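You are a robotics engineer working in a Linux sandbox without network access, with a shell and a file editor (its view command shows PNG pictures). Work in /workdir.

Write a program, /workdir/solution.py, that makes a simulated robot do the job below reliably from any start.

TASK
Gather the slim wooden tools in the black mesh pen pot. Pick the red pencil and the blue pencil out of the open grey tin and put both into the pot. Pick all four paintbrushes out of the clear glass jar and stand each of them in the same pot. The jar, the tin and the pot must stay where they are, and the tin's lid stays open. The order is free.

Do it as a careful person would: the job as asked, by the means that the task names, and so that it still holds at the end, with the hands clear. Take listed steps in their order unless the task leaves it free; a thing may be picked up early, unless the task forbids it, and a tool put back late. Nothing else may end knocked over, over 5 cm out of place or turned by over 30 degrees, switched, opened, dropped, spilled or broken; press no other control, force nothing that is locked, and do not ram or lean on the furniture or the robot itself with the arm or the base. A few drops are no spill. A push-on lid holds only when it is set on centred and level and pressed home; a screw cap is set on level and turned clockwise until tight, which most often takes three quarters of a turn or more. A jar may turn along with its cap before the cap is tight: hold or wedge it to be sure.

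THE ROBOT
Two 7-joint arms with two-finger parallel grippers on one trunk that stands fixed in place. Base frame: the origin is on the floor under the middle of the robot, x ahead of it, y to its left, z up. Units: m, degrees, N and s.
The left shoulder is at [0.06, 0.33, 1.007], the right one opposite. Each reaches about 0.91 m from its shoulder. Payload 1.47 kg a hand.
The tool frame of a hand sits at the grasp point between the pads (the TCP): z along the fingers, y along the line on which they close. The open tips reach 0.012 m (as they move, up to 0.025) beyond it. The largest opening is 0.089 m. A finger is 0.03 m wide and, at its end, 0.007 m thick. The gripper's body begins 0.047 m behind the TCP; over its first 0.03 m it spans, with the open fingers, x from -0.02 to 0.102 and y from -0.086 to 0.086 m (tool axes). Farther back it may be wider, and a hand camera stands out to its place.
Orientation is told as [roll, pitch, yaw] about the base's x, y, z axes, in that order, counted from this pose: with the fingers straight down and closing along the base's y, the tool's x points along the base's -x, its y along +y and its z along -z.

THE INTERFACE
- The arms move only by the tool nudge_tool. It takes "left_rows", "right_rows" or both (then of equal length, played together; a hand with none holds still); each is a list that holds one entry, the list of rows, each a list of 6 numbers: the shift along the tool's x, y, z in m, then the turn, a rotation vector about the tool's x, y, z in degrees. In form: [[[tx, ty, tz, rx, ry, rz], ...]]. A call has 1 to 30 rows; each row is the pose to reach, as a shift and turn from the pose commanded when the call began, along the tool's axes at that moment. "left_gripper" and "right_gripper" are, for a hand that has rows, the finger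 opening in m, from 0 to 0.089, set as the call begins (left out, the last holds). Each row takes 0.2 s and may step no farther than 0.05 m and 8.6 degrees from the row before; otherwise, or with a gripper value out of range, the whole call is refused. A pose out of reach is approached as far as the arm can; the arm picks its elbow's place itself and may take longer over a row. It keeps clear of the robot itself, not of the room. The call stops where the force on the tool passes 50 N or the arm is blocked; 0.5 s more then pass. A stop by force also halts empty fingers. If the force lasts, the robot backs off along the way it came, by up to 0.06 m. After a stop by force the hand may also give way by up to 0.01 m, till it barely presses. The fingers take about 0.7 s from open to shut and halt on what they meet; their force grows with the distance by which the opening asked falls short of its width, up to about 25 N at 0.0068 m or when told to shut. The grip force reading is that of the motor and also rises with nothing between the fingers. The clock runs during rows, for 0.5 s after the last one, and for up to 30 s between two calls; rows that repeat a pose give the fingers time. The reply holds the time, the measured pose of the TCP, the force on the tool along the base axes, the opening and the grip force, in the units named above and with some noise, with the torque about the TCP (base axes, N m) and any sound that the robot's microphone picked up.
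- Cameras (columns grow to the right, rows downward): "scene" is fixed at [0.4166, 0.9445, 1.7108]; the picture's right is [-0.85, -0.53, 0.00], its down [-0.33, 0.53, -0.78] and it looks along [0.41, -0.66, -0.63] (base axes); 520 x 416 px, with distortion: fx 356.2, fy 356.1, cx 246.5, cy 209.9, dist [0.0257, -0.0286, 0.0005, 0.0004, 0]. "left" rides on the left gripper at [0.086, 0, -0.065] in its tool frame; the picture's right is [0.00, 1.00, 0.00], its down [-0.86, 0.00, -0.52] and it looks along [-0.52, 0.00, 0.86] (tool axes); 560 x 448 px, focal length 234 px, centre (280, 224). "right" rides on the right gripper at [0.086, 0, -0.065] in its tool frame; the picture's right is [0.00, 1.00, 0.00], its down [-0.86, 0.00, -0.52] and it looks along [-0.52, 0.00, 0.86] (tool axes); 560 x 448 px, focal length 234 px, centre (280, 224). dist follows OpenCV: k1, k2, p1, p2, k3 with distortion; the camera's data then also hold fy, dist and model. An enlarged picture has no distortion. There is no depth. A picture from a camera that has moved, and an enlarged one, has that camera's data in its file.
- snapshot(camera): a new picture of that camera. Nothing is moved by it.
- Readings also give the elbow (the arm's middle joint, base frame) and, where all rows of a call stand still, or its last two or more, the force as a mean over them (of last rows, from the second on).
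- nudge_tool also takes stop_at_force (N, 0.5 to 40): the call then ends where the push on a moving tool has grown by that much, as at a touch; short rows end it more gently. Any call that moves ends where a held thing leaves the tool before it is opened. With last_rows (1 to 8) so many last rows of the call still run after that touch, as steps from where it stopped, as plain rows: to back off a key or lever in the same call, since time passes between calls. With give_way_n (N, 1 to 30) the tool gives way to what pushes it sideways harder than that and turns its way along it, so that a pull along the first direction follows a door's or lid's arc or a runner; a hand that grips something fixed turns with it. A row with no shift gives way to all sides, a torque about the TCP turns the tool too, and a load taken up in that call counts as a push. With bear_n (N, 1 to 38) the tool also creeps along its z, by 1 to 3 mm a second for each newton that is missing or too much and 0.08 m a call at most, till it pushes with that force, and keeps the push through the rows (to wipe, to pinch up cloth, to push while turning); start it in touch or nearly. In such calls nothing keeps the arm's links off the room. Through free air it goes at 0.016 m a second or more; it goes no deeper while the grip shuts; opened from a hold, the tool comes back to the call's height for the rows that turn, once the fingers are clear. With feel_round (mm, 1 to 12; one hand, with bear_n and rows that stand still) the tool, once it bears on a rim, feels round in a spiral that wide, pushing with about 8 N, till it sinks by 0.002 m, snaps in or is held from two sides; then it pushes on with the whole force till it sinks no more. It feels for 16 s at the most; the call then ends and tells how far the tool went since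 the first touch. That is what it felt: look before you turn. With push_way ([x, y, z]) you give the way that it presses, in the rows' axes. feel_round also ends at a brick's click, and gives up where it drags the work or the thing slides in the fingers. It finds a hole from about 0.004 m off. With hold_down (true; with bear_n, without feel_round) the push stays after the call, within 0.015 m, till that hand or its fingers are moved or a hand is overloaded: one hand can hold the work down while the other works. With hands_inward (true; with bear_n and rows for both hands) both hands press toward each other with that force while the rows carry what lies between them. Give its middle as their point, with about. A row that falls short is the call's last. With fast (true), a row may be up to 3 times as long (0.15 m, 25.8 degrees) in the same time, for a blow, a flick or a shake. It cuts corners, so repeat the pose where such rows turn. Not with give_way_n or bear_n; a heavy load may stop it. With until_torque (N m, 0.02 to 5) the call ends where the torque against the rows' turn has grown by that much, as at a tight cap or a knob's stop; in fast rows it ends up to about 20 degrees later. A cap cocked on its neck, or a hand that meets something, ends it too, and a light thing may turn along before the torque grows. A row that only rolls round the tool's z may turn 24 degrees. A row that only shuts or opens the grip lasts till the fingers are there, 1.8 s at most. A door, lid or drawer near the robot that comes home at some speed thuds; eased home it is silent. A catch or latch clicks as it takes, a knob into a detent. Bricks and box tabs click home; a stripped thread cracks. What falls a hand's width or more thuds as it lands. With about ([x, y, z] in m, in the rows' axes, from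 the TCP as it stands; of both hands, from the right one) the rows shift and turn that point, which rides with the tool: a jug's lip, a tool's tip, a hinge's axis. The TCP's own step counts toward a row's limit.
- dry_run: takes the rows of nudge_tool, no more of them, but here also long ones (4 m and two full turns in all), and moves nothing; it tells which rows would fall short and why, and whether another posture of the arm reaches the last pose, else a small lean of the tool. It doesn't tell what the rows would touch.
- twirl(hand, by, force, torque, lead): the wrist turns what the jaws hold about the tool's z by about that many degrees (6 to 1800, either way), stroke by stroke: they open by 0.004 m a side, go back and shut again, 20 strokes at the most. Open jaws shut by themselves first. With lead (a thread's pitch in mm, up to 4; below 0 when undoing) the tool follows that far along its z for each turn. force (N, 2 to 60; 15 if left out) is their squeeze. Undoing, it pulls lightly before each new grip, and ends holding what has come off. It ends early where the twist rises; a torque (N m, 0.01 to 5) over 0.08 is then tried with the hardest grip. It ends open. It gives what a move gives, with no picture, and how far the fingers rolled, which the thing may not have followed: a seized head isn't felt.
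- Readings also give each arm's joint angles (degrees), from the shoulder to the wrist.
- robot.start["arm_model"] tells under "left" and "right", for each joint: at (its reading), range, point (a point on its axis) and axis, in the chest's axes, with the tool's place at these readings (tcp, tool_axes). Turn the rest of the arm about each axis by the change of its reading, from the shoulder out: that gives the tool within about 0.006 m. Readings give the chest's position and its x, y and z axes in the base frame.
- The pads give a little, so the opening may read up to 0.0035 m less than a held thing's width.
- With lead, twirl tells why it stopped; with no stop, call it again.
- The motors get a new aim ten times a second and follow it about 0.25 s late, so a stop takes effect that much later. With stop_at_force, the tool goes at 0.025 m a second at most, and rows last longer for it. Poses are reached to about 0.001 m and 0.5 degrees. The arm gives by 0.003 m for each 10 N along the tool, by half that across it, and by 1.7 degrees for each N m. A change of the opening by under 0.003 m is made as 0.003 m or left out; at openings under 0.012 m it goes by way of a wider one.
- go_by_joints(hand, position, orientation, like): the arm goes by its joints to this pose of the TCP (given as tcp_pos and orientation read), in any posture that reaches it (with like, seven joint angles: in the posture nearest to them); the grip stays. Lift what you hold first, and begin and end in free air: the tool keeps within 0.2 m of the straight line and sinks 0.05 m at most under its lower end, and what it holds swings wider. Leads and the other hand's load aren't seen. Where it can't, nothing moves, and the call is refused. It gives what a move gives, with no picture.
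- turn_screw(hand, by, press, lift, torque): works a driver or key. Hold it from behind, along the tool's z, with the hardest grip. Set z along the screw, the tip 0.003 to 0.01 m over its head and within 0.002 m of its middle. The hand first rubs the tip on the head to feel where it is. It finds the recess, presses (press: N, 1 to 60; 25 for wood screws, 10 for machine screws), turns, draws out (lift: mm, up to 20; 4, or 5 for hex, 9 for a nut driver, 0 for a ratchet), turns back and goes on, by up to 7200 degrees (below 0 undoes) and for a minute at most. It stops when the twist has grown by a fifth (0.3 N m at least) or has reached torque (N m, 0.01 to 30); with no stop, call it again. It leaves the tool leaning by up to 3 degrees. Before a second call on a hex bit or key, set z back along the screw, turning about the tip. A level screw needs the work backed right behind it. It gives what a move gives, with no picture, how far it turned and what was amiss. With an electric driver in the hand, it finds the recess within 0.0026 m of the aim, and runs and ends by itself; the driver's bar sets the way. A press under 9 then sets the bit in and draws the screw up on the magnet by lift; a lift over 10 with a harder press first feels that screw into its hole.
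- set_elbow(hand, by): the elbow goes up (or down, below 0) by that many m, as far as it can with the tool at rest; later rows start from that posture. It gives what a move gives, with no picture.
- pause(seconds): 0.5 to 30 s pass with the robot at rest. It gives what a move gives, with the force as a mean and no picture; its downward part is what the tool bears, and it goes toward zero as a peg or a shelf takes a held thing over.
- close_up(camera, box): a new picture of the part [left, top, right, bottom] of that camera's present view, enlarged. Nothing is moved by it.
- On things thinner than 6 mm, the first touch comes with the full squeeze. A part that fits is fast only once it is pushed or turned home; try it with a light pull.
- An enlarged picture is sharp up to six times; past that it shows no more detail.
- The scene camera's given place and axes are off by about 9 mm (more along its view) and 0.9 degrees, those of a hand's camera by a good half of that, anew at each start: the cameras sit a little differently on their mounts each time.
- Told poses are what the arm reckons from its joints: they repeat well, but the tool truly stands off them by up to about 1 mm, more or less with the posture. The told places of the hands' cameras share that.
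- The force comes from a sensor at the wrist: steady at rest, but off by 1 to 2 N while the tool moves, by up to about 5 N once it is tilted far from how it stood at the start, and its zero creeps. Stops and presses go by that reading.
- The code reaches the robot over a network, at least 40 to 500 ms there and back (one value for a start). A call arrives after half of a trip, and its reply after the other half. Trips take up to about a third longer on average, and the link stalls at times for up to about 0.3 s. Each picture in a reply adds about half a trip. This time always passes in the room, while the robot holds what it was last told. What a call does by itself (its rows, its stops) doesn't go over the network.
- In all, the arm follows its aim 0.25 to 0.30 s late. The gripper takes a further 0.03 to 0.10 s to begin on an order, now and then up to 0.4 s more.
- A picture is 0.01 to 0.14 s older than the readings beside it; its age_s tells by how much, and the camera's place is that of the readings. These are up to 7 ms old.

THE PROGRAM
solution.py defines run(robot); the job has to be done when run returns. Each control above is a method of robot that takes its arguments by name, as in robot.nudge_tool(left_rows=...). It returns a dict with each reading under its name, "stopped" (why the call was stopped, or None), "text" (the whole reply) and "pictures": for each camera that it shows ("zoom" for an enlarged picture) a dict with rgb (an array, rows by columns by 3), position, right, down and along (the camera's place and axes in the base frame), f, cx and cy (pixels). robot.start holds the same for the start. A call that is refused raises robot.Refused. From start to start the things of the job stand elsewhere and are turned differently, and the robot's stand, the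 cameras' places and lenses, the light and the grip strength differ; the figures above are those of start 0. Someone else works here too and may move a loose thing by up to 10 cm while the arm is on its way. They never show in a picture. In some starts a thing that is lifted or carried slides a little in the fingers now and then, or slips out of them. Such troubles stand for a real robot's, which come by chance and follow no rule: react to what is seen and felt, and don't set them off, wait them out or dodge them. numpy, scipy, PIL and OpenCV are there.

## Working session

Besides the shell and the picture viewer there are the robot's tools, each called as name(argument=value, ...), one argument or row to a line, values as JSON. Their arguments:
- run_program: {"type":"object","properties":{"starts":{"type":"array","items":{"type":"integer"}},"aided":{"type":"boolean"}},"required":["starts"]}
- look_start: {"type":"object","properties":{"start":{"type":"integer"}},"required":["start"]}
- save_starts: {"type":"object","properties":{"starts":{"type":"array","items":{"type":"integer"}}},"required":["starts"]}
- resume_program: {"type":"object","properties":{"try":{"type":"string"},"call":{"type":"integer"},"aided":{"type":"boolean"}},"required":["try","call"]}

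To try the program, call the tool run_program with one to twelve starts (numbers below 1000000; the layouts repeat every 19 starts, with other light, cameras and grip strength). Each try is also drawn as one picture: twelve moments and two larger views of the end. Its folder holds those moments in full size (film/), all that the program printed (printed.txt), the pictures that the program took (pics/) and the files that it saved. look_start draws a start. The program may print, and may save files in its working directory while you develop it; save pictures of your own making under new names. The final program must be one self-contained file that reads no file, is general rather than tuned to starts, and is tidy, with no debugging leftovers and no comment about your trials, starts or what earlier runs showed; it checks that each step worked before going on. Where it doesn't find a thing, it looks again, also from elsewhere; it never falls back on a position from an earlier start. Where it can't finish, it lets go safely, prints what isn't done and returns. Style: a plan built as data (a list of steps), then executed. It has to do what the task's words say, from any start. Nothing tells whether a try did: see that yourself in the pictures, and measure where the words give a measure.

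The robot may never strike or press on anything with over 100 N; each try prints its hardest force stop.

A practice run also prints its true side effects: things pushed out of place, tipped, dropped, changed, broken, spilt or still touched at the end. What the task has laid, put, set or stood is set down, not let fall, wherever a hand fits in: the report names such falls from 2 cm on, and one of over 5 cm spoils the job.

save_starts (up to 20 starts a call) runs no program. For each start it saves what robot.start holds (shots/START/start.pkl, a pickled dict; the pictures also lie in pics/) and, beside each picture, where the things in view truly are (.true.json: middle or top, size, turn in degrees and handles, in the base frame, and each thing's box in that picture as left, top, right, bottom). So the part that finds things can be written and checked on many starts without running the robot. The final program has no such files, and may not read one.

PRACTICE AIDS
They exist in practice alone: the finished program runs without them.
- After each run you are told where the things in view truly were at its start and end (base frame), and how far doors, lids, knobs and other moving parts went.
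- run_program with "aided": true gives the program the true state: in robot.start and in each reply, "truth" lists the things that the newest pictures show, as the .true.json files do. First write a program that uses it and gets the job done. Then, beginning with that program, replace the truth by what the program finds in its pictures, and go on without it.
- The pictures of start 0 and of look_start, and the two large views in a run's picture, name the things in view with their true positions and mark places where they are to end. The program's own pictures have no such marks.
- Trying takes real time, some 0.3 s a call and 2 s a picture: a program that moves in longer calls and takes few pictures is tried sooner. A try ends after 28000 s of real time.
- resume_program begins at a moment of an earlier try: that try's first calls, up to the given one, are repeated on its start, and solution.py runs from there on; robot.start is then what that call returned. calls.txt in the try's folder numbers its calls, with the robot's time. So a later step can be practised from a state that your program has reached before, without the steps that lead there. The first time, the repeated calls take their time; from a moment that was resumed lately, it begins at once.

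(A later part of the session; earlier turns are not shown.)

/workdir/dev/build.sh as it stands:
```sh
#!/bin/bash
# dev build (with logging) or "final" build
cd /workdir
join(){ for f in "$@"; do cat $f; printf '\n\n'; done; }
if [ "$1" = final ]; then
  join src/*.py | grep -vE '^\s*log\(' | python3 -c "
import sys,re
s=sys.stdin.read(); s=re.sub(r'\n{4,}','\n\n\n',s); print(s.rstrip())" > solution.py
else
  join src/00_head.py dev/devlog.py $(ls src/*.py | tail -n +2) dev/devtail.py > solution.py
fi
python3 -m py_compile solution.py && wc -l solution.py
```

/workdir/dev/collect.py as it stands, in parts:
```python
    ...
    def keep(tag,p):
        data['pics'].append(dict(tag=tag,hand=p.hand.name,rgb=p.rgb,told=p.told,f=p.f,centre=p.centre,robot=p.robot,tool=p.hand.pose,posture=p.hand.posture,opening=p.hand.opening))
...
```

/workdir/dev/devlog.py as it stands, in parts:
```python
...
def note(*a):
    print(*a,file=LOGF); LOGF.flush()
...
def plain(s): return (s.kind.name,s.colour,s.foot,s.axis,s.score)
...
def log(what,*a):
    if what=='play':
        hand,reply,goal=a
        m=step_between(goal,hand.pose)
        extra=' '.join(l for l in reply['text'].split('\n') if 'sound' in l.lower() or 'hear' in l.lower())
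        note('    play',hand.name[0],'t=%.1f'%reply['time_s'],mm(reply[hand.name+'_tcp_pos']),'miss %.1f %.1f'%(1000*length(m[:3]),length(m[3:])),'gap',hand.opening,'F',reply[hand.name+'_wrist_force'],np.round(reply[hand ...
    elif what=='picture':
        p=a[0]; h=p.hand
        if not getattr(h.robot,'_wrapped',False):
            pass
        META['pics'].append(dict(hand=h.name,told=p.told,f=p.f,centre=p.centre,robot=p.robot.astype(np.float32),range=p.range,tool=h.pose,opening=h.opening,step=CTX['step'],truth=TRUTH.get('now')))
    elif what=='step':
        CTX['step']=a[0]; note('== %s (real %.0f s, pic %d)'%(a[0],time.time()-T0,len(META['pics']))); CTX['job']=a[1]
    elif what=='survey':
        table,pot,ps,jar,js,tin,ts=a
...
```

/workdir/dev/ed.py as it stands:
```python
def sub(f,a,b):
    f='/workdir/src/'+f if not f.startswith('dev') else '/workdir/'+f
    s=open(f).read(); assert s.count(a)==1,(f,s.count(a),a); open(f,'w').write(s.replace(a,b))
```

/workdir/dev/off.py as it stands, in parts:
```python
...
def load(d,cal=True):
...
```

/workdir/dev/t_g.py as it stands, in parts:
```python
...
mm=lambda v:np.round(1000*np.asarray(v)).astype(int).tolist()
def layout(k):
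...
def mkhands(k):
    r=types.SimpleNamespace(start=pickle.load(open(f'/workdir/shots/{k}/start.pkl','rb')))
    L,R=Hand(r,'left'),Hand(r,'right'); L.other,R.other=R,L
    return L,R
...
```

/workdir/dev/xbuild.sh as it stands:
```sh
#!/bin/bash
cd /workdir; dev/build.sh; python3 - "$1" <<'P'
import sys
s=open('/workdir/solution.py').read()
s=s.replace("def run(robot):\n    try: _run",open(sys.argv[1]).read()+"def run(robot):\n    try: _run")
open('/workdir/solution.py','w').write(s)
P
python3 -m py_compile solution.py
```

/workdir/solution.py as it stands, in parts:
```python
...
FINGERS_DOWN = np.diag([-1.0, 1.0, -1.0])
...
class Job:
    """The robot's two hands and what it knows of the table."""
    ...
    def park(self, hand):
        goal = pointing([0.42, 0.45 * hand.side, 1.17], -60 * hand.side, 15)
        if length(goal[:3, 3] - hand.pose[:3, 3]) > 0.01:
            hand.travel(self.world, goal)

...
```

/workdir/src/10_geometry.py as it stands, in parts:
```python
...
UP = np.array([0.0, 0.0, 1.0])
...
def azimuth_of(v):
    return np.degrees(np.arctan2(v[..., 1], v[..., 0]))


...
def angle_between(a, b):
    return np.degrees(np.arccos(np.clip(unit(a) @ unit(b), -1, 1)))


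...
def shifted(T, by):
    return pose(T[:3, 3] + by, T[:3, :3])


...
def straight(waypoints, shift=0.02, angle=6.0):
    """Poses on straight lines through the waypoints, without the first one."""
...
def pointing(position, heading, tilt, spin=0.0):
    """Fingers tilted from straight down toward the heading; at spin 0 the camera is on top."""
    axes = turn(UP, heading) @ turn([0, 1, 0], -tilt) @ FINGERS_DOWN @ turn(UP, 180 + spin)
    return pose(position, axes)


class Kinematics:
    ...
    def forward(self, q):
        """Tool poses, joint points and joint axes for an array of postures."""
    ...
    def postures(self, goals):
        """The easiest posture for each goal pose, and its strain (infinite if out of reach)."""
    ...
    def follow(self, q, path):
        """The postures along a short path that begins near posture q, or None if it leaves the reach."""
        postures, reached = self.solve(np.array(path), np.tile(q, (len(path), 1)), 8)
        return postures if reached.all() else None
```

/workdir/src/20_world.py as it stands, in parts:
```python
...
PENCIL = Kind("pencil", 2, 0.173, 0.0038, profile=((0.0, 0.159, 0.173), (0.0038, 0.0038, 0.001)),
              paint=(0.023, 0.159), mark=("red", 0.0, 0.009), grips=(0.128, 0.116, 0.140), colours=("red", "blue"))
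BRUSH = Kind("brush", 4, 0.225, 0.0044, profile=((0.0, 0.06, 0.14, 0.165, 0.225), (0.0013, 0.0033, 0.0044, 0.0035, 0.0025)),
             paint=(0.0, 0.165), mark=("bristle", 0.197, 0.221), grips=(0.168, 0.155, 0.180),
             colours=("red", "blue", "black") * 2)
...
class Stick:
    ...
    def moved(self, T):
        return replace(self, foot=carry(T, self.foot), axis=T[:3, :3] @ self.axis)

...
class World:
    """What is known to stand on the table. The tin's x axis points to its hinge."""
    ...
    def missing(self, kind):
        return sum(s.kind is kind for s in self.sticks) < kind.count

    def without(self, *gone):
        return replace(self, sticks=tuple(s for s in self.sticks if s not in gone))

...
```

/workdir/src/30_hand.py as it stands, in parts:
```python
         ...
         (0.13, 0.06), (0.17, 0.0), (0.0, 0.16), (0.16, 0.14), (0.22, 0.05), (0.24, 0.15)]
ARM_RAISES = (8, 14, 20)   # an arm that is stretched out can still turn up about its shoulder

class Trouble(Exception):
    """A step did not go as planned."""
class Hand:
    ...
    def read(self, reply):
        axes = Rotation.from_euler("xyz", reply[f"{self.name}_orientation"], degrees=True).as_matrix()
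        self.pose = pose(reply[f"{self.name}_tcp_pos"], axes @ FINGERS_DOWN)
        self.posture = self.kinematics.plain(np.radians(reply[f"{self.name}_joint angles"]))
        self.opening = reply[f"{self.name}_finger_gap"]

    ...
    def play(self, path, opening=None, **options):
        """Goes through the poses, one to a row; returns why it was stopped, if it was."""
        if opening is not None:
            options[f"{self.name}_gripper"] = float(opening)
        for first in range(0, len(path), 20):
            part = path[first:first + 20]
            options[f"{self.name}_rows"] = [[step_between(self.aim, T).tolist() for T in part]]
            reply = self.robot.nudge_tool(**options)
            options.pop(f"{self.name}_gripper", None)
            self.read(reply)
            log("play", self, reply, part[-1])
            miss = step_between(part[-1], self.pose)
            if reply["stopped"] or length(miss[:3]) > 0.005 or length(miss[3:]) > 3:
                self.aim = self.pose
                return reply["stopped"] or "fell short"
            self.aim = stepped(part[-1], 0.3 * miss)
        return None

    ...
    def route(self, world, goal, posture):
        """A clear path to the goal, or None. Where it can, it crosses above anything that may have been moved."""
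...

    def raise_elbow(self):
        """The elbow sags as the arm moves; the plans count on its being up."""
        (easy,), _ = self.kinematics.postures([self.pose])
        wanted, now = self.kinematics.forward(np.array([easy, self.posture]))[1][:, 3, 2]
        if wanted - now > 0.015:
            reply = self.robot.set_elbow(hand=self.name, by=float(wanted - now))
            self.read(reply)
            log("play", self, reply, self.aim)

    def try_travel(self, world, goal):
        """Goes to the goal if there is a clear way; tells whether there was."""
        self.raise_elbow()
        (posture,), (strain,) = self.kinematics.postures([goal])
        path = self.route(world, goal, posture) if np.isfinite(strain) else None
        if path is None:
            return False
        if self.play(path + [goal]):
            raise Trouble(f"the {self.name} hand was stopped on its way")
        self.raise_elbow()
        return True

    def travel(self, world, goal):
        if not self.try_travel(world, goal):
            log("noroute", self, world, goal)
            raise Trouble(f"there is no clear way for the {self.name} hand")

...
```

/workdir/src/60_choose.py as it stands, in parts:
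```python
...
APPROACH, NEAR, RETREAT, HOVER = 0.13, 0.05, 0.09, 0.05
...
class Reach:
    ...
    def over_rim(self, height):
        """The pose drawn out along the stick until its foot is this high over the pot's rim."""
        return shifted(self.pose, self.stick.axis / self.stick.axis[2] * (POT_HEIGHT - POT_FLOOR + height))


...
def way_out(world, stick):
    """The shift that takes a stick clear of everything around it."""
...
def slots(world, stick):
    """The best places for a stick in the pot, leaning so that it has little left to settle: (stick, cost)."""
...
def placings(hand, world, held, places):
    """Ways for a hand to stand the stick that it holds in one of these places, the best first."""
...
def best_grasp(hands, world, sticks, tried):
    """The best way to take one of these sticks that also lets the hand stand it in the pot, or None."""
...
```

```bash
cd /workdir; awk '/== stand paintbrush 4/{p=1} p' runs/023_start50/log.txt | grep -vE 'play|ELBOW' | cut -c1-260 | head -70
```

```text
== stand paintbrush 4 of 4 in the pot (real 1767 s, pic 189)
  vessel jar_score [624, -210, 800] 0.59 pic 193
      truth brush[870, -154, 804]126 pot[696, -87, 804] brush[723, -72, 899]72 brush[726, -96, 899]55 brush[725, -103, 901]103 pencil[712, -89, 876]83 pencil[712, -82, 876]57 jar[625, -210, 875]0 tin[622, 270, 829]0 pot[696, -87, 849]0
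  seen in around red pencil 0.93 foot[801, -73, 800] mid[857, -139, 802] lean 89 to -50
      truth brush[870, -154, 804]126 pot[696, -87, 804] brush[723, -72, 899]72 brush[726, -96, 899]55 brush[725, -103, 901]103 pencil[712, -89, 876]83 pencil[712, -82, 876]57 pot[696, -87, 849]0 jar[625, -210, 875]0 tin[622, 270, 829]0
  seen in around red brush 1.12 foot[798, -69, 802] mid[870, -155, 803] lean 90 to -50
      truth brush[870, -154, 804]126 pot[696, -87, 804] brush[723, -72, 899]72 brush[726, -96, 899]55 brush[725, -103, 901]103 pencil[712, -89, 876]83 pencil[712, -82, 876]57 pot[696, -87, 849]0 jar[625, -210, 875]0 tin[622, 270, 829]0
  TROUBLE there is no room to take the red brush
  vessel pot_score [695, -87, 800] 0.50 pic 205
  seen in pot red brush 1.10 foot[665, -104, 804] mid[724, -103, 900] lean 32 to 0
  seen in pot blue brush 0.90 foot[663, -101, 805] mid[726, -96, 897] lean 35 to 5
  seen in pot black brush 0.83 foot[661, -79, 805] mid[723, -72, 898] lean 34 to 7
  seen in pot red pencil 0.81 foot[664, -85, 801] mid[707, -83, 875] lean 30 to 3
  seen in pot blue pencil 0.93 foot[663, -91, 799] mid[714, -84, 868] lean 36 to 8
      truth brush[870, -154, 804]126 pot[696, -87, 804] brush[723, -72, 899]72 brush[726, -96, 899]55 brush[725, -103, 901]103 pencil[712, -89, 876]83 pencil[712, -82, 876]57 jar[625, -210, 875]0 pot[696, -87, 849]0 tin[622, 270, 829]0
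  vessel jar_score [625, -210, 800] 0.58 pic 209
      truth brush[870, -154, 804]126 pot[696, -87, 804] brush[723, -72, 899]72 brush[726, -96, 899]55 brush[725, -103, 901]103 pencil[712, -89, 876]83 pencil[712, -82, 876]57 jar[625, -210, 875]0 tin[622, 270, 829]0 pot[696, -87, 849]0
  seen in around red pencil 0.94 foot[801, -72, 801] mid[857, -139, 802] lean 89 to -50
      truth brush[870, -154, 804]126 pot[696, -87, 804] brush[723, -72, 899]72 brush[726, -96, 899]55 brush[725, -103, 901]103 pencil[712, -89, 876]83 pencil[712, -82, 876]57 pot[696, -87, 849]0 jar[625, -210, 875]0
  seen in around red brush 1.14 foot[798, -68, 799] mid[870, -154, 801] lean 89 to -50
      truth brush[870, -154, 804]126 pot[696, -87, 804] brush[723, -72, 899]72 brush[726, -96, 899]55 brush[725, -103, 901]103 pencil[712, -89, 876]83 pencil[712, -82, 876]57 pot[696, -87, 849]0 jar[625, -210, 875]0
  TROUBLE there is no room to take the red brush
  vessel pot_score [695, -87, 800] 0.51 pic 221
  seen in pot red brush 1.14 foot[665, -103, 805] mid[725, -103, 901] lean 32 to 0
  seen in pot blue brush 0.88 foot[665, -103, 804] mid[729, -97, 897] lean 34 to 5
  seen in pot black brush 0.87 foot[663, -81, 805] mid[724, -73, 899] lean 34 to 8
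  seen in pot blue brush 0.79 foot[662, -91, 806] mid[725, -91, 899] lean 34 to 0
  seen in pot red pencil 0.95 foot[660, -88, 809] mid[711, -82, 878] lean 37 to 6
      truth brush[870, -154, 804]126 pot[696, -87, 804] brush[723, -72, 899]72 brush[726, -96, 899]55 brush[725, -103, 901]103 pencil[712, -89, 876]83 pencil[712, -82, 876]57 jar[625, -210, 875]0 pot[696, -87, 849]0 tin[622, 270, 829]0
  vessel jar_score [625, -211, 800] 0.59 pic 225
      truth brush[870, -154, 804]126 pot[696, -87, 804] brush[723, -72, 899]72 brush[726, -96, 899]55 brush[725, -103, 901]103 pencil[712, -89, 876]83 pencil[712, -82, 876]57 jar[625, -210, 875]0 pot[696, -87, 849]0 tin[622, 270, 829]0
== take the hands away (real 1956 s, pic 225)
end real 1963 s
```

```bash
cd /workdir; cat > dev/twin.py <<'E'
import re,glob,sys,numpy as np,pickle
s=pickle.load(open('/workdir/shots/0/start.pkl','rb'))
if len(sys.argv)<2:
  for h in('left','right'):
    m=s['arm_model'][h]; print(h,np.round(m['axis'][:3],2).tolist(),m['range'],m['at'])
tot=0
for f in sorted(glob.glob('/workdir/runs/*/log.txt')):
    if len(sys.argv)>1 and not any(a in f for a in sys.argv[1:]): continue
    if f.split('/')[3]<'012': continue
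    out=[]; state={'l':0,'r':0}
    for l in open(f):
        m=re.match(r'\s+play (\w) t=([\d.]+) (\[.*?\]) miss ([\d.]+) ([\d.]+) gap \S+ F \[.*?\] (\[.*?\])',l)
        if not m: continue
        q=eval(m[6]); h=m[1]; tw=abs(q[0]-q[2])>180
        if tw and not state[h]: out.append('%s@%s in %s'%(h,m[2],q[:3]))
        if state[h] and not tw: out.append('out@%s max %d'%(m[2],state[h]))
        state[h]=max(state[h],abs(q[0])) if tw else 0
    tot+=1
    if out: print(f.split('/')[3],' | '.join(out)[:260])
print(tot)
E
python3 dev/twin.py
```

```text
left [[0.0, 0.0, -1.0], [0.65, 0.76, 0.0], [0.19, -0.16, -0.97]] [[-175.0, 175.0], [-116.0, 118.0], [-175.0, 175.0], [-3.0, 181.0], [-175.0, 175.0], [-95.0, 178.0], [-175.0, 175.0]] [40.35, -14.42, 6.47, 98.71, 1.63, 95.61, -133.28]
right [[0.0, 0.0, 1.0], [-0.97, 0.24, 0.0], [-0.17, -0.69, 0.7]] [[-175.0, 175.0], [-116.0, 118.0], [-175.0, 175.0], [-3.0, 181.0], [-175.0, 175.0], [-95.0, 178.0], [-175.0, 175.0]] [76.32, -45.49, -39.11, 116.86, -27.16, 100.12, -138.45]
012_start9 r@566.7 in [113, 6, -70] | out@571.8 max 113 | r@651.1 in [128, 22, -114]
013_start16 l@12.5 in [96, 20, -99] | out@16.0 max 96 | r@371.8 in [111, -44, -106] | out@509.6 max 174
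014_start21 r@318.5 in [96, -21, -102] | out@328.6 max 110
014_start22 l@15.8 in [101, 12, -98] | out@19.7 max 101
014_start28 r@414.1 in [94, 48, -97] | out@415.9 max 94 | r@425.0 in [101, 14, -82]
022_start39 l@15.6 in [94, 25, -100] | out@20.4 max 103
022_start41 r@1236.2 in [104, 59, -81] | out@1238.5 max 104
022_start42 l@240.2 in [113, 34, -77] | out@241.8 max 113
023_start47 r@978.9 in [107, 50, -92] | out@980.5 max 107
023_start48 l@1841.0 in [113, -31, -73] | out@1842.3 max 113
023_start53 r@1109.1 in [91, -21, -104] | out@1118.3 max 104
023_start55 r@1807.0 in [98, -44, -111]
58
```

```bash
cd /workdir; cat > dev/t_path.py <<'E'
exec(open('/workdir/dev/t_g.py').read().split("if __name__")[0])
for k in map(int,sys.argv[1:]):
    w=layout(k); hands=mkhands(k); print('layout',k,'pot',mm(w.pot),'tin',mm(w.tin[:2,3]))
    for h in hands:
        h.aim=h.pose=pointing([0.42,0.45*h.side,1.17],-60*h.side,15); h.posture=h.kinematics.postures([h.pose])[0][0]; h.opening=0.007
    for s in (w.sticks[0],w.sticks[3]):
        g=best_grasp(hands,w,[s],[])
        if g is None: continue
        h=g.hand; w2=w.without(s); keep=h.aim,h.posture
        p=next(placings(h,w2,g.held,slots(w2,s)))
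        h.held=g.held; h.aim=h.pose=shifted(g.pose,way_out(w,s)); h.posture=h.kinematics.follow(g.posture,straight([g.pose,h.pose]))[-1]
        goal=p.over_rim(HOVER); path=h.route(w2,goal,h.kinematics.postures([goal])[0][0])
        print(' ',s.name,len(path))
        for T in [h.aim]+path[2::3]+[goal]:
            t=g.held.moved(T); print('     mid',mm(t.middle),'lean %.0f to %.0f'%(angle_between(t.axis,UP),azimuth_of(t.axis)))
        h.held=None; h.aim=h.pose=keep[0]; h.posture=keep[1]
E
python3 dev/t_path.py 0 3 11
```

```text
layout 0 pot [579, -202, 800] tin [672, 220]
  blue pencil 27
     mid [672, 220, 886] lean 90 to -90
     mid [672, 220, 945] lean 90 to -90
     mid [684, 197, 958] lean 93 to -77
     mid [697, 158, 963] lean 92 to -62
     mid [708, 107, 970] lean 84 to -49
     mid [714, 45, 979] lean 72 to -39
     mid [715, -18, 989] lean 59 to -32
     mid [709, -81, 1000] lean 47 to -24
     mid [696, -142, 1013] lean 36 to -15
     mid [676, -202, 1026] lean 29 to 0
     mid [676, -202, 1026] lean 29 to 0
  black brush 9
     mid [703, -291, 1175] lean 5 to -60
     mid [702, -254, 1146] lean 18 to -12
     mid [687, -219, 1107] lean 29 to -7
     mid [687, -219, 1049] lean 29 to -7
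     mid [687, -219, 1049] lean 29 to -7
layout 3 pot [647, 79, 800] tin [672, 270]
  blue pencil 47
     mid [672, 270, 886] lean 90 to -90
     mid [672, 270, 945] lean 90 to -90
     mid [675, 271, 996] lean 91 to -92
     mid [694, 277, 999] lean 97 to -109
     mid [713, 277, 1005] lean 103 to -126
     mid [730, 271, 1011] lean 107 to -144
     mid [744, 260, 1018] lean 109 to -163
     mid [755, 246, 1023] lean 108 to 179
     mid [762, 228, 1028] lean 103 to 161
     mid [766, 210, 1030] lean 96 to 145
     mid [766, 191, 1031] lean 87 to 131
     mid [763, 172, 1031] lean 76 to 117
     mid [759, 155, 1030] lean 64 to 104
     mid [753, 140, 1028] lean 52 to 89
     mid [746, 126, 1027] lean 40 to 72
     mid [738, 113, 1027] lean 31 to 46
     mid [734, 105, 1028] lean 27 to 23
  black brush 22
     mid [703, -241, 1175] lean 5 to -60
     mid [718, -222, 1193] lean 8 to -40
     mid [743, -178, 1168] lean 13 to -25
     mid [760, -129, 1144] lean 18 to -17
     mid [770, -78, 1121] lean 21 to -11
     mid [773, -25, 1099] lean 24 to -4
     mid [769, 27, 1078] lean 27 to 3
     mid [758, 79, 1057] lean 28 to 9
     mid [754, 96, 1050] lean 29 to 11
layout 11 pot [547, 39, 800] tin [572, 270]
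  blue pencil 30
     mid [572, 270, 886] lean 90 to -90
     mid [572, 270, 944] lean 90 to -90
     mid [572, 271, 996] lean 91 to -88
     mid [570, 271, 998] lean 97 to -72
     mid [571, 264, 1001] lean 98 to -56
     mid [577, 249, 1004] lean 93 to -42
     mid [586, 227, 1006] lean 83 to -30
     mid [599, 198, 1009] lean 69 to -21
     mid [613, 161, 1013] lean 53 to -13
     mid [626, 116, 1019] lean 38 to -1
     mid [634, 65, 1028] lean 27 to 23
     mid [634, 65, 1028] lean 27 to 23
  black brush 55
     mid [603, -241, 1175] lean 5 to -60
     mid [603, -241, 1235] lean 5 to -60
     mid [620, -217, 1206] lean 4 to 162
     mid [638, -192, 1158] lean 16 to 148
     mid [654, -172, 1109] lean 29 to 149
     mid [668, -157, 1064] lean 45 to 155
     mid [680, -146, 1032] lean 59 to 163
     mid [689, -135, 1011] lean 71 to 172
     mid [696, -124, 999] lean 81 to -176
     mid [701, -111, 992] lean 87 to -162
     mid [703, -96, 989] lean 90 to -148
     mid [702, -80, 989] lean 89 to -132
     mid [698, -63, 991] lean 85 to -117
     mid [693, -47, 994] lean 78 to -103
     mid [687, -31, 1000] lean 69 to -89
     mid [680, -16, 1007] lean 59 to -75
     mid [673, 0, 1016] lean 48 to -59
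     mid [666, 15, 1028] lean 38 to -39
     mid [659, 33, 1043] lean 31 to -11
     mid [657, 39, 1049] lean 29 to 0
```

```bash
cd /workdir; cat > dev/t_up.py <<'E'
exec(open('/workdir/dev/t_g.py').read().split("if __name__")[0])
for h in mkhands(0):
    for q in ([-10,0,0,90,0,85,-80],[-10,0,0,80,0,70,0],[0,0,0,85,0,75,0],[-15,0,0,85,0,60,0]):
        T,p,_=h.kinematics.forward(np.radians([q])); print(h.name,q,mm(T[0,:3,3]),T[0,:3,2].round(2),T[0,:3,0].round(2),mm(p[0,3]))
E
python3 dev/t_up.py; awk '/t=371.8/{p=1} p' runs/013_start16/log.txt | grep -E 'play r|ELBOW|TROUBLE|==' | cut -c1-130 | head -40
```

```text
left [-10, 0, 0, 90, 0, 85, -80] [545, 415, 1138] [ 0.09  0.02 -1.  ] [ 0.34 -0.94  0.02] [112, 339, 1300]
left [-10, 0, 0, 80, 0, 70, 0] [617, 428, 1260] [ 0.49  0.09 -0.87] [0.85 0.15 0.5 ] [112, 339, 1300]
left [0, 0, 0, 85, 0, 75, 0] [603, 330, 1201] [ 0.34  0.   -0.94] [ 0.94 -0.    0.34] [112, 330, 1300]
left [-15, 0, 0, 85, 0, 60, 0] [630, 483, 1248] [ 0.55  0.15 -0.82] [0.79 0.21 0.57] [111, 344, 1300]
right [-10, 0, 0, 90, 0, 85, -80] [544, -416, 1138] [ 0.09 -0.02 -1.  ] [0.34 0.94 0.02] [111, -339, 1300]
right [-10, 0, 0, 80, 0, 70, 0] [617, -428, 1260] [ 0.49 -0.09 -0.87] [ 0.85 -0.15  0.5 ] [111, -339, 1300]
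right [0, 0, 0, 85, 0, 75, 0] [602, -330, 1201] [ 0.34 -0.   -0.94] [ 0.94 -0.    0.34] [112, -330, 1300]
right [-15, 0, 0, 85, 0, 60, 0] [630, -483, 1248] [ 0.55 -0.15 -0.82] [ 0.79 -0.21  0.57] [110, -344, 1300]
    play r t=371.8 [602, -305, 1061] miss 1.1 0.2 gap 0.0218 F [1.5, 0.3, -0.4] [111, -44, -106, 89, 16, 79, -92]  
    ELBOW 0.051
    play r t=373.4 [602, -304, 1062] miss 1.0 0.2 gap 0.0218 F [1.4, 0.6, -0.3] [141, -24, -155, 87, 45, 92, -110]  
    play r t=375.8 [598, -236, 1019] miss 0.4 0.3 gap 0.0143 F [1.2, 0.4, -0.9] [138, -24, -143, 98, 44, 79, -110]  
    play r t=379.5 [597, -194, 993] miss 0.2 0.2 gap 0.0143 F [1.3, 0.2, -0.6] [142, -24, -142, 102, 46, 72, -111]  
    play r t=381.3 [597, -194, 993] miss 0.2 0.2 gap 0.0075 F [0.9, 0.9, -0.8] [142, -24, -142, 102, 46, 72, -111]  
    play r t=385.2 [609, -211, 1212] miss 0.6 0.1 gap 0.0075 F [1.5, 0.3, -0.7] [142, -23, -140, 70, 44, 94, -87]  
    play r t=390.4 [615, -32, 1142] miss 0.7 0.4 gap 0.0075 F [0.4, 0.1, 0.3] [160, -18, -115, 87, -42, 64, 52]  
    play r t=391.5 [616, -32, 1123] miss 0.8 0.4 gap 0.0075 F [0.4, 0.3, 0.2] [159, -19, -115, 90, -43, 61, 54]  
    play r t=394.3 [603, -33, 1088] miss 0.5 0.3 gap 0.0075 F [0.3, 0.2, 0.0] [158, -19, -114, 94, -42, 60, 55]  
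    play r t=400.1 [561, -34, 985] miss 0.3 0.2 gap 0.0075 F [0.2, 0.2, 0.3] [154, -14, -115, 114, -44, 44, 64]  
    play r t=402.8 [561, -34, 985] miss 0.2 0.2 gap 0.0224 F [0.2, -0.1, 0.4] [154, -14, -115, 114, -44, 44, 64]  
    play r t=407.0 [518, -34, 1064] miss 0.3 0.1 gap 0.0224 F [0.4, 0.1, 0.1] [148, 11, -113, 115, -9, 46, 41]  
    play r t=410.0 [491, -152, 1136] miss 1.2 0.3 gap 0.0224 F [0.7, 0.4, -0.4] [144, 22, -144, 114, 46, 76, 36]  
    play r t=412.6 [371, -99, 1104] miss 0.7 0.4 gap 0.0224 F [1.0, -0.1, -0.1] [159, 76, -138, 150, 64, 55, 42]  
    ELBOW 0.105
    play r t=413.8 [371, -99, 1104] miss 0.7 0.2 gap 0.0224 F [0.7, 0.2, -0.2] [174, 64, -143, 152, 48, 41, 52]  
    ELBOW 0.051
    play r t=415.1 [371, -99, 1104] miss 0.4 0.2 gap 0.0224 F [0.8, 0.1, -0.1] [174, 65, -143, 153, 48, 41, 52]  
    play r t=419.8 [365, -90, 1103] miss 0.4 0.3 gap 0.0224 F [1.1, 0.2, -0.3] [158, 77, -138, 150, 68, 59, -110]  
    ELBOW 0.119
    play r t=421.0 [365, -90, 1103] miss 0.2 0.1 gap 0.0224 F [0.8, 0.2, 0.1] [174, 65, -143, 152, 54, 43, -101]  
== stand paintbrush 3 of 4 in the pot (real 420 s, pic 80)
    ELBOW 0.063
    play r t=425.3 [365, -90, 1103] miss 0.2 0.1 gap 0.0224 F [0.9, 0.2, -0.3] [174, 65, -143, 152, 54, 44, -101]  
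    play r t=429.7 [481, -307, 1105] miss 0.9 0.3 gap 0.0224 F [0.8, 0.3, -0.4] [127, 31, -154, 132, 63, 79, -25]  
    play r t=433.1 [404, -198, 1105] miss 0.9 0.2 gap 0.0224 F [0.4, 0.3, 0.2] [134, 88, -140, 152, 70, 70, 37]  
    ELBOW 0.148
    play r t=434.6 [405, -197, 1104] miss 0.5 0.2 gap 0.0224 F [0.8, -0.1, 0.0] [172, 62, -152, 156, 31, 36, 64]  
    ELBOW 0.023
    play r t=435.9 [405, -197, 1104] miss 0.4 0.2 gap 0.0224 F [0.6, 0.2, -0.4] [172, 62, -152, 156, 31, 36, 64]  
    play r t=440.8 [402, -188, 1103] miss 0.3 0.3 gap 0.0224 F [0.8, 0.0, 0.0] [156, 72, -143, 154, 56, 50, -102]  
    ELBOW 0.077
    play r t=442.0 [402, -188, 1103] miss 0.3 0.2 gap 0.0224 F [0.6, 0.2, -0.1] [173, 62, -152, 156, 36, 37, -88]  
    ELBOW 0.032
    play r t=450.1 [402, -188, 1103] miss 0.4 0.2 gap 0.0224 F [0.6, 0.2, 0.1] [173, 62, -152, 156, 36, 37, -88]  
    play r t=454.9 [470, -217, 1124] miss 0.2 0.2 gap 0.0224 F [1.4, 0.2, -0.4] [132, 24, -152, 127, 67, 90, 13]  
    play r t=458.1 [575, -304, 1024] miss 0.3 0.1 gap 0.0224 F [1.6, 0.6, -1.0] [125, -20, -145, 111, 65, 84, 58]  
    play r t=460.0 [590, -227, 1008] miss 0.3 0.1 gap 0.0153 F [1.7, 0.5, -0.9] [131, -21, -141, 115, 70, 75, 56]  
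    play r t=463.1 [598, -179, 997] miss 0.3 0.1 gap 0.0153 F [1.5, 0.3, -0.8] [136, -22, -139, 116, 74, 69, 56]  
```

```bash
cd /workdir; cat > /tmp/e.py <<'E'
exec(open('/workdir/dev/ed.py').read())
sub('30_hand.py','''        self.posture = self.kinematics.plain(np.radians(reply[f"{self.name}_joint angles"]))
''','''        self.joints = np.radians(reply[f"{self.name}_joint angles"])
        self.posture = self.kinematics.plain(self.joints)
''')
sub('30_hand.py','''    def try_travel(self, world, goal):
        """Goes to the goal if there is a clear way; tells whether there was."""
        self.raise_elbow()
        (posture,), (strain,) = self.kinematics.postures([goal])
        path = self.route(world, goal, posture) if np.isfinite(strain) else None
        if path is None:
            return False
        if self.play(path + [goal]):
            raise Trouble(f"the {self.name} hand was stopped on its way")
        self.raise_elbow()
        return True
''','''    def unwind(self, world):
        """Turns the shoulder back into the middle of its range, with the upper arm upright so that the hand can rest."""
        goal = self.kinematics.forward(UPRIGHT[None])[0][0]
        path = self.route(world, goal, UPRIGHT)
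        if path:
            self.play(path + [goal])
            self.raise_elbow(0.002)
            angles = Rotation.from_matrix(goal[:3, :3] @ FINGERS_DOWN).as_euler("xyz", degrees=True)
            reply = self.robot.go_by_joints(hand=self.name, position=goal[:3, 3].tolist(), orientation=angles.tolist(),
                                            like=np.degrees(UPRIGHT).tolist())
            self.read(reply)
            log("unwound", self, reply, goal)
            self.aim = self.pose

    def try_travel(self, world, goal, may_unwind=True):
        """Goes to the goal if there is a clear way; tells whether there was."""
        self.raise_elbow()
        (posture,), (strain,) = self.kinematics.postures([goal])
        path = self.route(world, goal, posture) if np.isfinite(strain) else None
        if path is None:
            return False
        stopped = self.play(path + [goal])
        if stopped and stopped != FELL_SHORT:
            raise Trouble(f"the {self.name} hand was stopped on its way")
        self.raise_elbow()
        if may_unwind and abs(self.joints[0] - posture[0]) > WOUND_UP:   # the elbow went round the shoulder, not over it
            self.unwind(world)
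            return self.try_travel(world, goal, False)
        if stopped:
            raise Trouble(f"the {self.name} hand fell short")
        return True
''')
sub('30_hand.py','''    def raise_elbow(self):''','''    def raise_elbow(self, slack=0.015):''')
sub('30_hand.py','''        if wanted - now > 0.015:''','''        if wanted - now > slack:''')
sub('30_hand.py','''reply["stopped"] or "fell short"''','''reply["stopped"] or FELL_SHORT''')
sub('30_hand.py','''ARM_RAISES =''','''UPRIGHT = np.radians([-25, 0, 0, 80, 0, 80, 0])
WOUND_UP = np.radians(110)
FELL_SHORT = "fell short"
ARM_RAISES =''')
sub('dev/devlog.py',"    elif what=='picture':","    elif what=='unwound': note('  UNWOUND'); log('play',*a)\n    elif what=='picture':")
sub('20_world.py','''        return sum(s.kind is kind for s in self.sticks) < kind.count
''','''        """Whether a tool of this kind may be unaccounted for; in a bunch, one kind can pass for the other."""
        return sum(s.kind is kind for s in self.sticks) < kind.count or len(self.sticks) < PENCIL.count + BRUSH.count
''')
E
python3 /tmp/e.py
cat > dev/x_tw.py <<'E'
def _run(robot):
    job=Job(robot); CTX['job']=job; L,R=job.hands; w=World(table=0.82)
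    job.world=w; job.park(L); job.park(R)
    def force(h,q):
        T=h.kinematics.forward(np.radians([q]))[0][0]
        a=Rotation.from_matrix(T[:3,:3]@FINGERS_DOWN).as_euler('xyz',degrees=True)
        try:
            r=robot.go_by_joints(hand=h.name,position=T[:3,3].tolist(),orientation=a.tolist(),like=list(q)); h.read(r); h.aim=h.pose; note('forced'); log('play',h,r,T); return True
        except robot.Refused as e: note('refused',e)
    for q,goalq in (([134,-21,-139,81,64,84,-84],[-16,20,2,111,77,85,-120]),([174,-50,-88,58,-97,99,44],[44,24,-8,85,-66,43,83]),([172,62,-152,140,31,36,64],[30,-39,-37,137,16,51,-4])):
        if not force(R,q): continue
        try: note('travel',R.try_travel(w,R.kinematics.forward(np.radians([goalq]))[0][0]))
        except (Trouble,robot.Refused) as e: note('TROUBLE',e)
        try: job.park(R)
        except (Trouble,robot.Refused) as e: note('TROUBLE',e)
E
dev/xbuild.sh dev/x_tw.py; grep -n "^def _run\|^_run\|^def run" solution.py
```

```text
1958 solution.py
1935:def run(robot):
1952:_run=run
1953:def _run(robot):
1968:def run(robot):
```

run_program(
  starts=[55],
  aided=true,
)

```text
start 55: the program ran to its end; ended at 86 s after 28 calls; force stops 0; side effects: none; picture: runs/024_start55/film.png
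truly, at the start (base frame, m): art brush middle [0.581, -0.23, 0.926], turned -72.0 degrees; pen pot top [0.612, -0.044, 0.804], turned -100.0 degrees; display stand middle [1.203, 0.605, 0.935], turned -90.0 degrees; art brush middle [0.592, -0.224, 0.926], turned -40.0 degrees; art brush middle [0.597, -0.207, 0.926], turned 7.0 degrees; art brush middle [0.59, -0.197, 0.924], turned 4.0 degrees; pencil middle [0.572, 0.27, 0.806], turned -90.0 degrees; pencil middle [0.538, 0.27, 0.806], turned -90.0 degrees; brush jar middle [0.575, -0.21, 0.875], turned -90.0 degrees; pen pot middle [0.612, -0.044, 0.849], turned -100.0 degrees; cash tin lid middle [0.656, 0.27, 0.924], turned to 105.0 degrees (shut 0.0, open 105.0); cash tin middle [0.572, 0.27, 0.829], turned -90.0 degrees
truly, at the end (base frame, m): art brush middle [0.581, -0.23, 0.926], turned -72.0 degrees; pen pot top [0.612, -0.044, 0.804], turned -100.0 degrees; display stand middle [1.203, 0.605, 0.935], turned -90.0 degrees; art brush middle [0.592, -0.224, 0.926], turned -40.0 degrees; art brush middle [0.597, -0.207, 0.926], turned 7.0 degrees; art brush middle [0.59, -0.197, 0.924], turned 4.0 degrees; pencil middle [0.572, 0.27, 0.806], turned -90.0 degrees; pencil middle [0.538, 0.27, 0.806], turned -90.0 degrees; cash tin lid middle [0.656, 0.27, 0.924], turned to 105.0 degrees (shut 0.0, open 105.0); brush jar middle [0.575, -0.21, 0.875], turned -90.0 degrees; cash tin middle [0.572, 0.27, 0.829], turned -90.0 degrees
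truly, parts that move: cash tin lid turns from 0 (shut) to 105 (open) degrees: 105 at the start, 105 to 105 on the way, 105 at the end; tag topper punch lever turns from 0 (shut) to 11 (open) degrees: -0 at the start, -0 to -0 on the way, -0 at the end
```

```bash
cd /workdir; cut -c1-260 runs/024_start55/log.txt
```

```text
    play l t=4.1 [419, 450, 1171] miss 1.2 0.2 gap 0.089 F [0.0, 0.1, -0.2] [14, -22, -32, 104, 3, 92, -75]  
    ELBOW 0.044
    play r t=5.7 [399, -233, 1109] miss 0.5 0.0 gap 0.089 F [-0.2, 0.2, 0.2] [47, -26, -23, 116, -10, 88, -154]  
    play r t=9.8 [420, -450, 1170] miss 0.2 0.2 gap 0.089 F [0.0, -0.2, -0.1] [15, -22, -33, 103, 3, 92, -75]  
forced
    play r t=12.8 [645, -237, 1237] miss 0.9 0.4 gap 0.089 F [0.2, 0.1, 0.2] [128, -23, -131, 81, 60, 82, -82]  
    play r t=15.4 [599, -224, 996] miss 1.0 0.4 gap 0.089 F [0.1, -0.1, -0.1] [126, -28, -133, 112, 64, 71, -116]  
    play r t=20.1 [541, -554, 1230] miss 1.0 0.5 gap 0.089 F [-0.5, 0.1, 0.2] [96, 1, -122, 81, 2, 79, -1]  
  UNWOUND
    play r t=23.3 [542, -555, 1230] miss 0.4 0.3 gap 0.089 F [-0.2, 0.1, 0.1] [96, 0, -121, 80, 0, 80, 0]  
    play r t=28.1 [600, -226, 995] miss 2.1 0.2 gap 0.089 F [0.4, -0.2, 0.4] [118, -32, -124, 112, 59, 66, -113]  
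    ELBOW 0.023
    play r t=29.4 [600, -226, 995] miss 1.2 0.1 gap 0.089 F [-0.1, 0.4, 0.1] [137, -23, -147, 112, 69, 76, -118]  
travel True
    play r t=32.9 [420, -450, 1170] miss 0.4 0.3 gap 0.089 F [0.0, 0.1, -0.2] [118, 20, -155, 102, 24, 97, -95]  
    play r t=36.1 [543, -554, 1230] miss 1.0 0.2 gap 0.089 F [-0.2, 0.1, -0.1] [101, 0, -126, 80, 0, 80, 0]  
  UNWOUND
    play r t=39.5 [542, -555, 1231] miss 0.9 0.1 gap 0.089 F [-0.2, -0.1, 0.1] [101, 0, -126, 80, 0, 80, 0]  
    play r t=42.6 [420, -450, 1170] miss 0.6 0.4 gap 0.089 F [0.2, 0.0, 0.2] [114, 21, -152, 102, 25, 98, -97]  
forced
    play r t=46.2 [696, -70, 1197] miss 1.0 0.1 gap 0.089 F [-0.1, -0.2, 0.4] [174, -49, -90, 58, -95, 98, 44]  
    ELBOW 0.052
    play r t=47.3 [696, -69, 1197] miss 0.4 0.2 gap 0.089 F [-0.1, 0.0, -0.1] [175, -42, -103, 58, -83, 91, 44]  
    play r t=48.5 [694, -50, 1186] miss 109.2 24.3 gap 0.089 F [0.1, -0.4, 0.6] [176, -51, -88, 60, -100, 99, 46]  
    ELBOW 0.058
    play r t=49.5 [694, -50, 1186] miss 0.3 0.1 gap 0.089 F [0.1, 0.0, 0.3] [175, -50, -90, 60, -97, 97, 46]  
    play r t=53.5 [541, -554, 1230] miss 1.4 0.3 gap 0.089 F [0.1, 0.2, 0.2] [98, -54, -55, 76, -70, 110, 35]  
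    ELBOW 0.099
    play r t=55.3 [541, -555, 1230] miss 1.0 0.2 gap 0.089 F [-0.3, 0.0, 0.4] [68, -11, -82, 80, -14, 81, 9]  
  UNWOUND
    play r t=57.9 [542, -554, 1230] miss 0.7 0.1 gap 0.089 F [-0.2, -0.1, 0.2] [-5, 0, -20, 80, 0, 80, 0]  
    play r t=62.3 [697, 21, 1105] miss 0.8 0.3 gap 0.089 F [0.0, 0.1, 0.5] [39, 24, -2, 85, -69, 45, 84]  
travel True
    play r t=67.0 [420, -450, 1171] miss 1.1 0.2 gap 0.089 F [0.1, 0.2, 0.1] [8, -21, -27, 103, 5, 92, -78]  
forced
    play r t=71.3 [396, -133, 1256] miss 0.5 0.2 gap 0.089 F [0.0, 0.1, 0.2] [125, -40, -33, 116, 98, -86, -31]  
    play r t=75.3 [470, -327, 1096] miss 1.0 0.3 gap 0.089 F [0.2, 0.2, 0.1] [107, -76, -48, 109, 122, -79, -121]  
    ELBOW 0.17
    play r t=77.0 [470, -327, 1096] miss 0.9 0.3 gap 0.089 F [0.0, -0.1, 0.2] [82, -36, -73, 103, 175, -57, -167]  
travel True
    ELBOW 0.032
    play r t=77.9 [470, -327, 1096] miss 0.3 0.3 gap 0.089 F [0.0, 0.1, 0.0] [82, -36, -73, 103, 175, -57, -167]  
    play r t=83.4 [551, -383, 1382] miss 1.0 0.3 gap 0.089 F [0.1, 0.1, 0.4] [36, -30, -40, 103, 37, 47, -94]  
    play r t=85.8 [420, -451, 1171] miss 1.4 0.3 gap 0.089 F [0.0, 0.1, 0.2] [18, -23, -34, 103, 2, 92, -74]  
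end real 73 s
```

```bash
cd /workdir; cat > dev/x_tw2.py <<'E'
def _run(robot):
    job=Job(robot); CTX['job']=job; L,R=job.hands; w=World(table=0.82)
    job.world=w; job.park(L); job.park(R)
    def force(h,q,tag):
        T=h.kinematics.forward(np.radians([q]))[0][0]
        a=Rotation.from_matrix(T[:3,:3]@FINGERS_DOWN).as_euler('xyz',degrees=True)
        try:
            r=robot.go_by_joints(hand=h.name,position=T[:3,3].tolist(),orientation=a.tolist(),like=list(q)); h.read(r); h.aim=h.pose; note(tag,q); log('play',h,r,T)
            note('     ',[l for l in r['text'].split('\n') if not l.startswith(('time_s','left','right','chest','stopped','truth'))]); return True
        except robot.Refused as e: note('refused',e)
    for h in (R,L):
      for q in ([-25,0,0,80,0,80,0],[-25,10,0,80,0,70,0],[-25,20,0,70,0,70,0],[-10,-20,-15,100,0,90,0],[0,20,0,70,0,70,0]):
        force(h,[134,-21,-139,81,64,84,-84],'twist')
        if h.joints[0]<1.5: force(h,[134,-21,-139,81,64,84,-84],'twist')
        T=h.kinematics.forward(UPRIGHT[None])[0][0]
        h.play(h.route(w,T,UPRIGHT)+[T]); h.raise_elbow(0.002)
        force(h,q,'UNTWIST')
      job.park(h)
E
dev/xbuild.sh dev/x_tw2.py
```

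```text
1958 solution.py
```

run_program(
  starts=[55],
)

```text
start 55: the program ran to its end; ended at 127 s after 35 calls; force stops 0; side effects: none; picture: runs/025_start55/film.png
truly, at the start (base frame, m): art brush middle [0.581, -0.23, 0.926], turned -72.0 degrees; pen pot top [0.612, -0.044, 0.804], turned -100.0 degrees; display stand middle [1.203, 0.605, 0.935], turned -90.0 degrees; art brush middle [0.592, -0.224, 0.926], turned -40.0 degrees; art brush middle [0.597, -0.207, 0.926], turned 7.0 degrees; art brush middle [0.59, -0.197, 0.924], turned 4.0 degrees; pencil middle [0.572, 0.27, 0.806], turned -90.0 degrees; pencil middle [0.538, 0.27, 0.806], turned -90.0 degrees; brush jar middle [0.575, -0.21, 0.875], turned -90.0 degrees; pen pot middle [0.612, -0.044, 0.849], turned -100.0 degrees; cash tin lid middle [0.656, 0.27, 0.924], turned to 105.0 degrees (shut 0.0, open 105.0); cash tin middle [0.572, 0.27, 0.829], turned -90.0 degrees
truly, at the end (base frame, m): art brush middle [0.581, -0.23, 0.926], turned -72.0 degrees; pen pot top [0.612, -0.044, 0.804], turned -100.0 degrees; display stand middle [1.203, 0.605, 0.935], turned -90.0 degrees; art brush middle [0.592, -0.224, 0.926], turned -40.0 degrees; art brush middle [0.597, -0.207, 0.926], turned 7.0 degrees; art brush middle [0.59, -0.197, 0.924], turned 4.0 degrees; pencil middle [0.572, 0.27, 0.806], turned -90.0 degrees; pencil middle [0.538, 0.27, 0.806], turned -90.0 degrees; cash tin lid middle [0.656, 0.27, 0.924], turned to 105.0 degrees (shut 0.0, open 105.0); brush jar middle [0.575, -0.21, 0.875], turned -90.0 degrees; cash tin middle [0.572, 0.27, 0.829], turned -90.0 degrees
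truly, parts that move: cash tin lid turns from 0 (shut) to 105 (open) degrees: 105 at the start, 105 to 105 on the way, 105 at the end; green ink pad lid turns from 0 (shut) to 150 (open) degrees: -0 at the start, -0 to -0 on the way, -0 at the end
```

```bash
cd /workdir; cut -c1-200 runs/025_start55/log.txt | sed -E 's/gap.*F \[[^]]*\]//' | grep -v '\[\]'
```

```text
    play l t=4.1 [419, 450, 1171] miss 1.2 0.2  [14, -22, -32, 104, 3, 92, -75]  
    ELBOW 0.044
    play r t=5.7 [399, -233, 1109] miss 0.5 0.0  [47, -26, -23, 116, -10, 88, -154]  
    play r t=9.8 [420, -450, 1170] miss 0.6 0.2  [16, -22, -33, 103, 3, 92, -75]  
twist [134, -21, -139, 81, 64, 84, -84]
    play r t=12.8 [645, -236, 1238] miss 0.8 0.3  [128, -23, -130, 81, 60, 81, -83]  
    play r t=16.8 [542, -555, 1229] miss 1.3 0.1  [119, 0, -144, 80, 0, 80, 0]  
UNTWIST [-25, 0, 0, 80, 0, 80, 0]
    play r t=20.5 [542, -555, 1230] miss 0.5 0.2  [119, 0, -144, 80, 0, 80, 0]  
twist [134, -21, -139, 81, 64, 84, -84]
    play r t=23.0 [644, -236, 1237] miss 0.6 0.2  [134, -21, -140, 81, 64, 84, -84]  
    play r t=26.9 [542, -555, 1231] miss 1.1 0.2  [122, 0, -147, 80, 0, 80, 0]  
UNTWIST [-25, 10, 0, 80, 0, 70, 0]
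    play r t=30.7 [604, -584, 1158] miss 0.3 0.1  [-24, 10, -2, 80, 0, 70, 0]  
twist [134, -21, -139, 81, 64, 84, -84]
    play r t=34.5 [645, -236, 1237] miss 0.6 0.2  [128, -23, -130, 82, 60, 81, -83]  
    play r t=38.4 [542, -556, 1231] miss 1.2 0.2  [120, 0, -145, 80, 0, 80, 0]  
UNTWIST [-25, 20, 0, 70, 0, 70, 0]
    play r t=42.2 [647, -604, 1136] miss 0.5 0.2  [-24, 20, -1, 70, 1, 70, 0]  
twist [134, -21, -139, 81, 64, 84, -84]
    play r t=46.0 [644, -236, 1237] miss 0.3 0.1  [128, -23, -131, 81, 60, 82, -83]  
    play r t=49.9 [542, -554, 1230] miss 0.8 0.2  [120, 0, -145, 80, 0, 80, 0]  
UNTWIST [-10, -20, -15, 100, 0, 90, 0]
    play r t=53.4 [411, -506, 1202] miss 0.3 0.2  [-10, -20, -15, 100, 0, 90, 0]  
twist [134, -21, -139, 81, 64, 84, -84]
    play r t=56.9 [645, -236, 1237] miss 0.7 0.1  [128, -23, -130, 81, 60, 81, -83]  
    play r t=60.9 [541, -555, 1230] miss 1.5 0.4  [120, 0, -145, 81, 1, 80, 0]  
UNTWIST [0, 20, 0, 70, 0, 70, 0]
    play r t=64.6 [708, -330, 1137] miss 0.8 0.2  [0, 20, 0, 70, 0, 70, 0]  
    play r t=67.4 [419, -450, 1170] miss 0.9 0.2  [-12, -18, -12, 103, 11, 93, -83]  
twist [134, -21, -139, 81, 64, 84, -84]
    play l t=70.4 [645, 235, 1238] miss 0.9 0.2  [128, -23, -130, 81, 60, 81, -83]  
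    play l t=74.4 [543, 556, 1230] miss 1.1 0.2  [119, 0, -144, 80, 0, 80, 0]  
UNTWIST [-25, 0, 0, 80, 0, 80, 0]
    play l t=78.9 [542, 555, 1230] miss 0.3 0.1  [119, 0, -144, 80, 0, 80, 0]  
twist [134, -21, -139, 81, 64, 84, -84]
    play l t=82.1 [645, 236, 1238] miss 0.5 0.3  [134, -21, -139, 80, 64, 84, -84]  
    play l t=86.1 [540, 554, 1228] miss 2.4 0.4  [124, 1, -150, 81, 1, 79, 0]  
UNTWIST [-25, 10, 0, 80, 0, 70, 0]
    play l t=89.8 [605, 584, 1158] miss 0.5 0.1  [-25, 10, 0, 80, 0, 70, 0]  
twist [134, -21, -139, 81, 64, 84, -84]
    play l t=93.6 [645, 236, 1237] miss 0.7 0.2  [128, -23, -130, 82, 60, 81, -83]  
    play l t=97.7 [543, 556, 1231] miss 1.5 0.3  [120, 0, -145, 80, 0, 80, 0]  
UNTWIST [-25, 20, 0, 70, 0, 70, 0]
    play l t=101.5 [647, 604, 1135] miss 0.9 0.2  [-25, 20, 0, 70, 0, 70, 0]  
twist [134, -21, -139, 81, 64, 84, -84]
    play l t=105.3 [644, 236, 1238] miss 0.5 0.1  [128, -23, -130, 82, 60, 81, -83]  
    play l t=109.4 [542, 555, 1231] miss 0.9 0.3  [119, 0, -144, 80, 0, 80, 0]  
UNTWIST [-10, -20, -15, 100, 0, 90, 0]
    play l t=112.8 [411, 506, 1201] miss 0.7 0.2  [-10, -20, -15, 100, 0, 90, 0]  
twist [134, -21, -139, 81, 64, 84, -84]
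    play l t=116.4 [645, 236, 1238] miss 0.5 0.2  [128, -23, -130, 81, 60, 81, -83]  
    play l t=120.5 [541, 554, 1229] miss 1.1 0.2  [119, 0, -145, 80, 0, 80, 0]  
UNTWIST [0, 20, 0, 70, 0, 70, 0]
    play l t=124.2 [708, 330, 1136] miss 0.5 0.2  [0, 20, 0, 70, 0, 70, 0]  
    play l t=127.1 [420, 450, 1169] miss 1.3 0.3  [-12, -19, -13, 104, 11, 93, -83]  
end real 120 s
```

```bash
cd /workdir; cat > /tmp/e.py <<'E'
exec(open('/workdir/dev/ed.py').read())
s=open('/workdir/src/30_hand.py').read()
a=s.index('    def unwind(self'); b=s.index('    def travel(self')
s=s[:a]+'''    def unwind(self, world):
        """Turns the shoulder back into the middle of its range; with the upper arm upright, that barely moves the hand."""
        upright, goal = self.kinematics.forward(np.array([UPRIGHT, UNWOUND]))[0]
        path = self.route(world, upright, UPRIGHT)
        if path and not self.play(path + [upright]):
            self.raise_elbow()
            angles = Rotation.from_matrix(goal[:3, :3] @ FINGERS_DOWN).as_euler("xyz", degrees=True)
            reply = self.robot.go_by_joints(hand=self.name, position=goal[:3, 3].tolist(), orientation=angles.tolist(),
                                            like=np.degrees(UNWOUND).tolist())
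            self.read(reply)
            log("unwound", self, reply, goal)
            self.aim = self.pose

    def try_travel(self, world, goal, may_unwind=True):
        """Goes to the goal if there is a clear way; tells whether there was."""
        self.raise_elbow()
        (posture,), (strain,) = self.kinematics.postures([goal])
        path = self.route(world, goal, posture) if np.isfinite(strain) else None
        if path is None:
            return False
        stopped = self.play(path + [goal])
        if stopped in (None, FELL_SHORT):
            self.raise_elbow()
            if may_unwind and abs(self.joints[0]) > WOUND_UP:   # the elbow went round the shoulder, not over it
                self.unwind(world)
                return self.try_travel(world, goal, False)
        if stopped:
            raise Trouble(f"the {self.name} hand was stopped on its way")
        return True

'''+s[b:]
open('/workdir/src/30_hand.py','w').write(s)
sub('30_hand.py','''    def raise_elbow(self, slack=0.015):''','''    def raise_elbow(self):''')
sub('30_hand.py','''        if wanted - now > slack:''','''        if wanted - now > 0.015:''')
sub('30_hand.py','''UPRIGHT = np.radians([-25, 0, 0, 80, 0, 80, 0])
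''','''UPRIGHT, UNWOUND = np.radians([[-15, 0, 0, 78, 0, 80, 0], [-15, 10, 0, 68, 0, 80, 0]])   # joint angles
''')
E
python3 /tmp/e.py; dev/xbuild.sh dev/x_tw.py
```

```text
1956 solution.py
```

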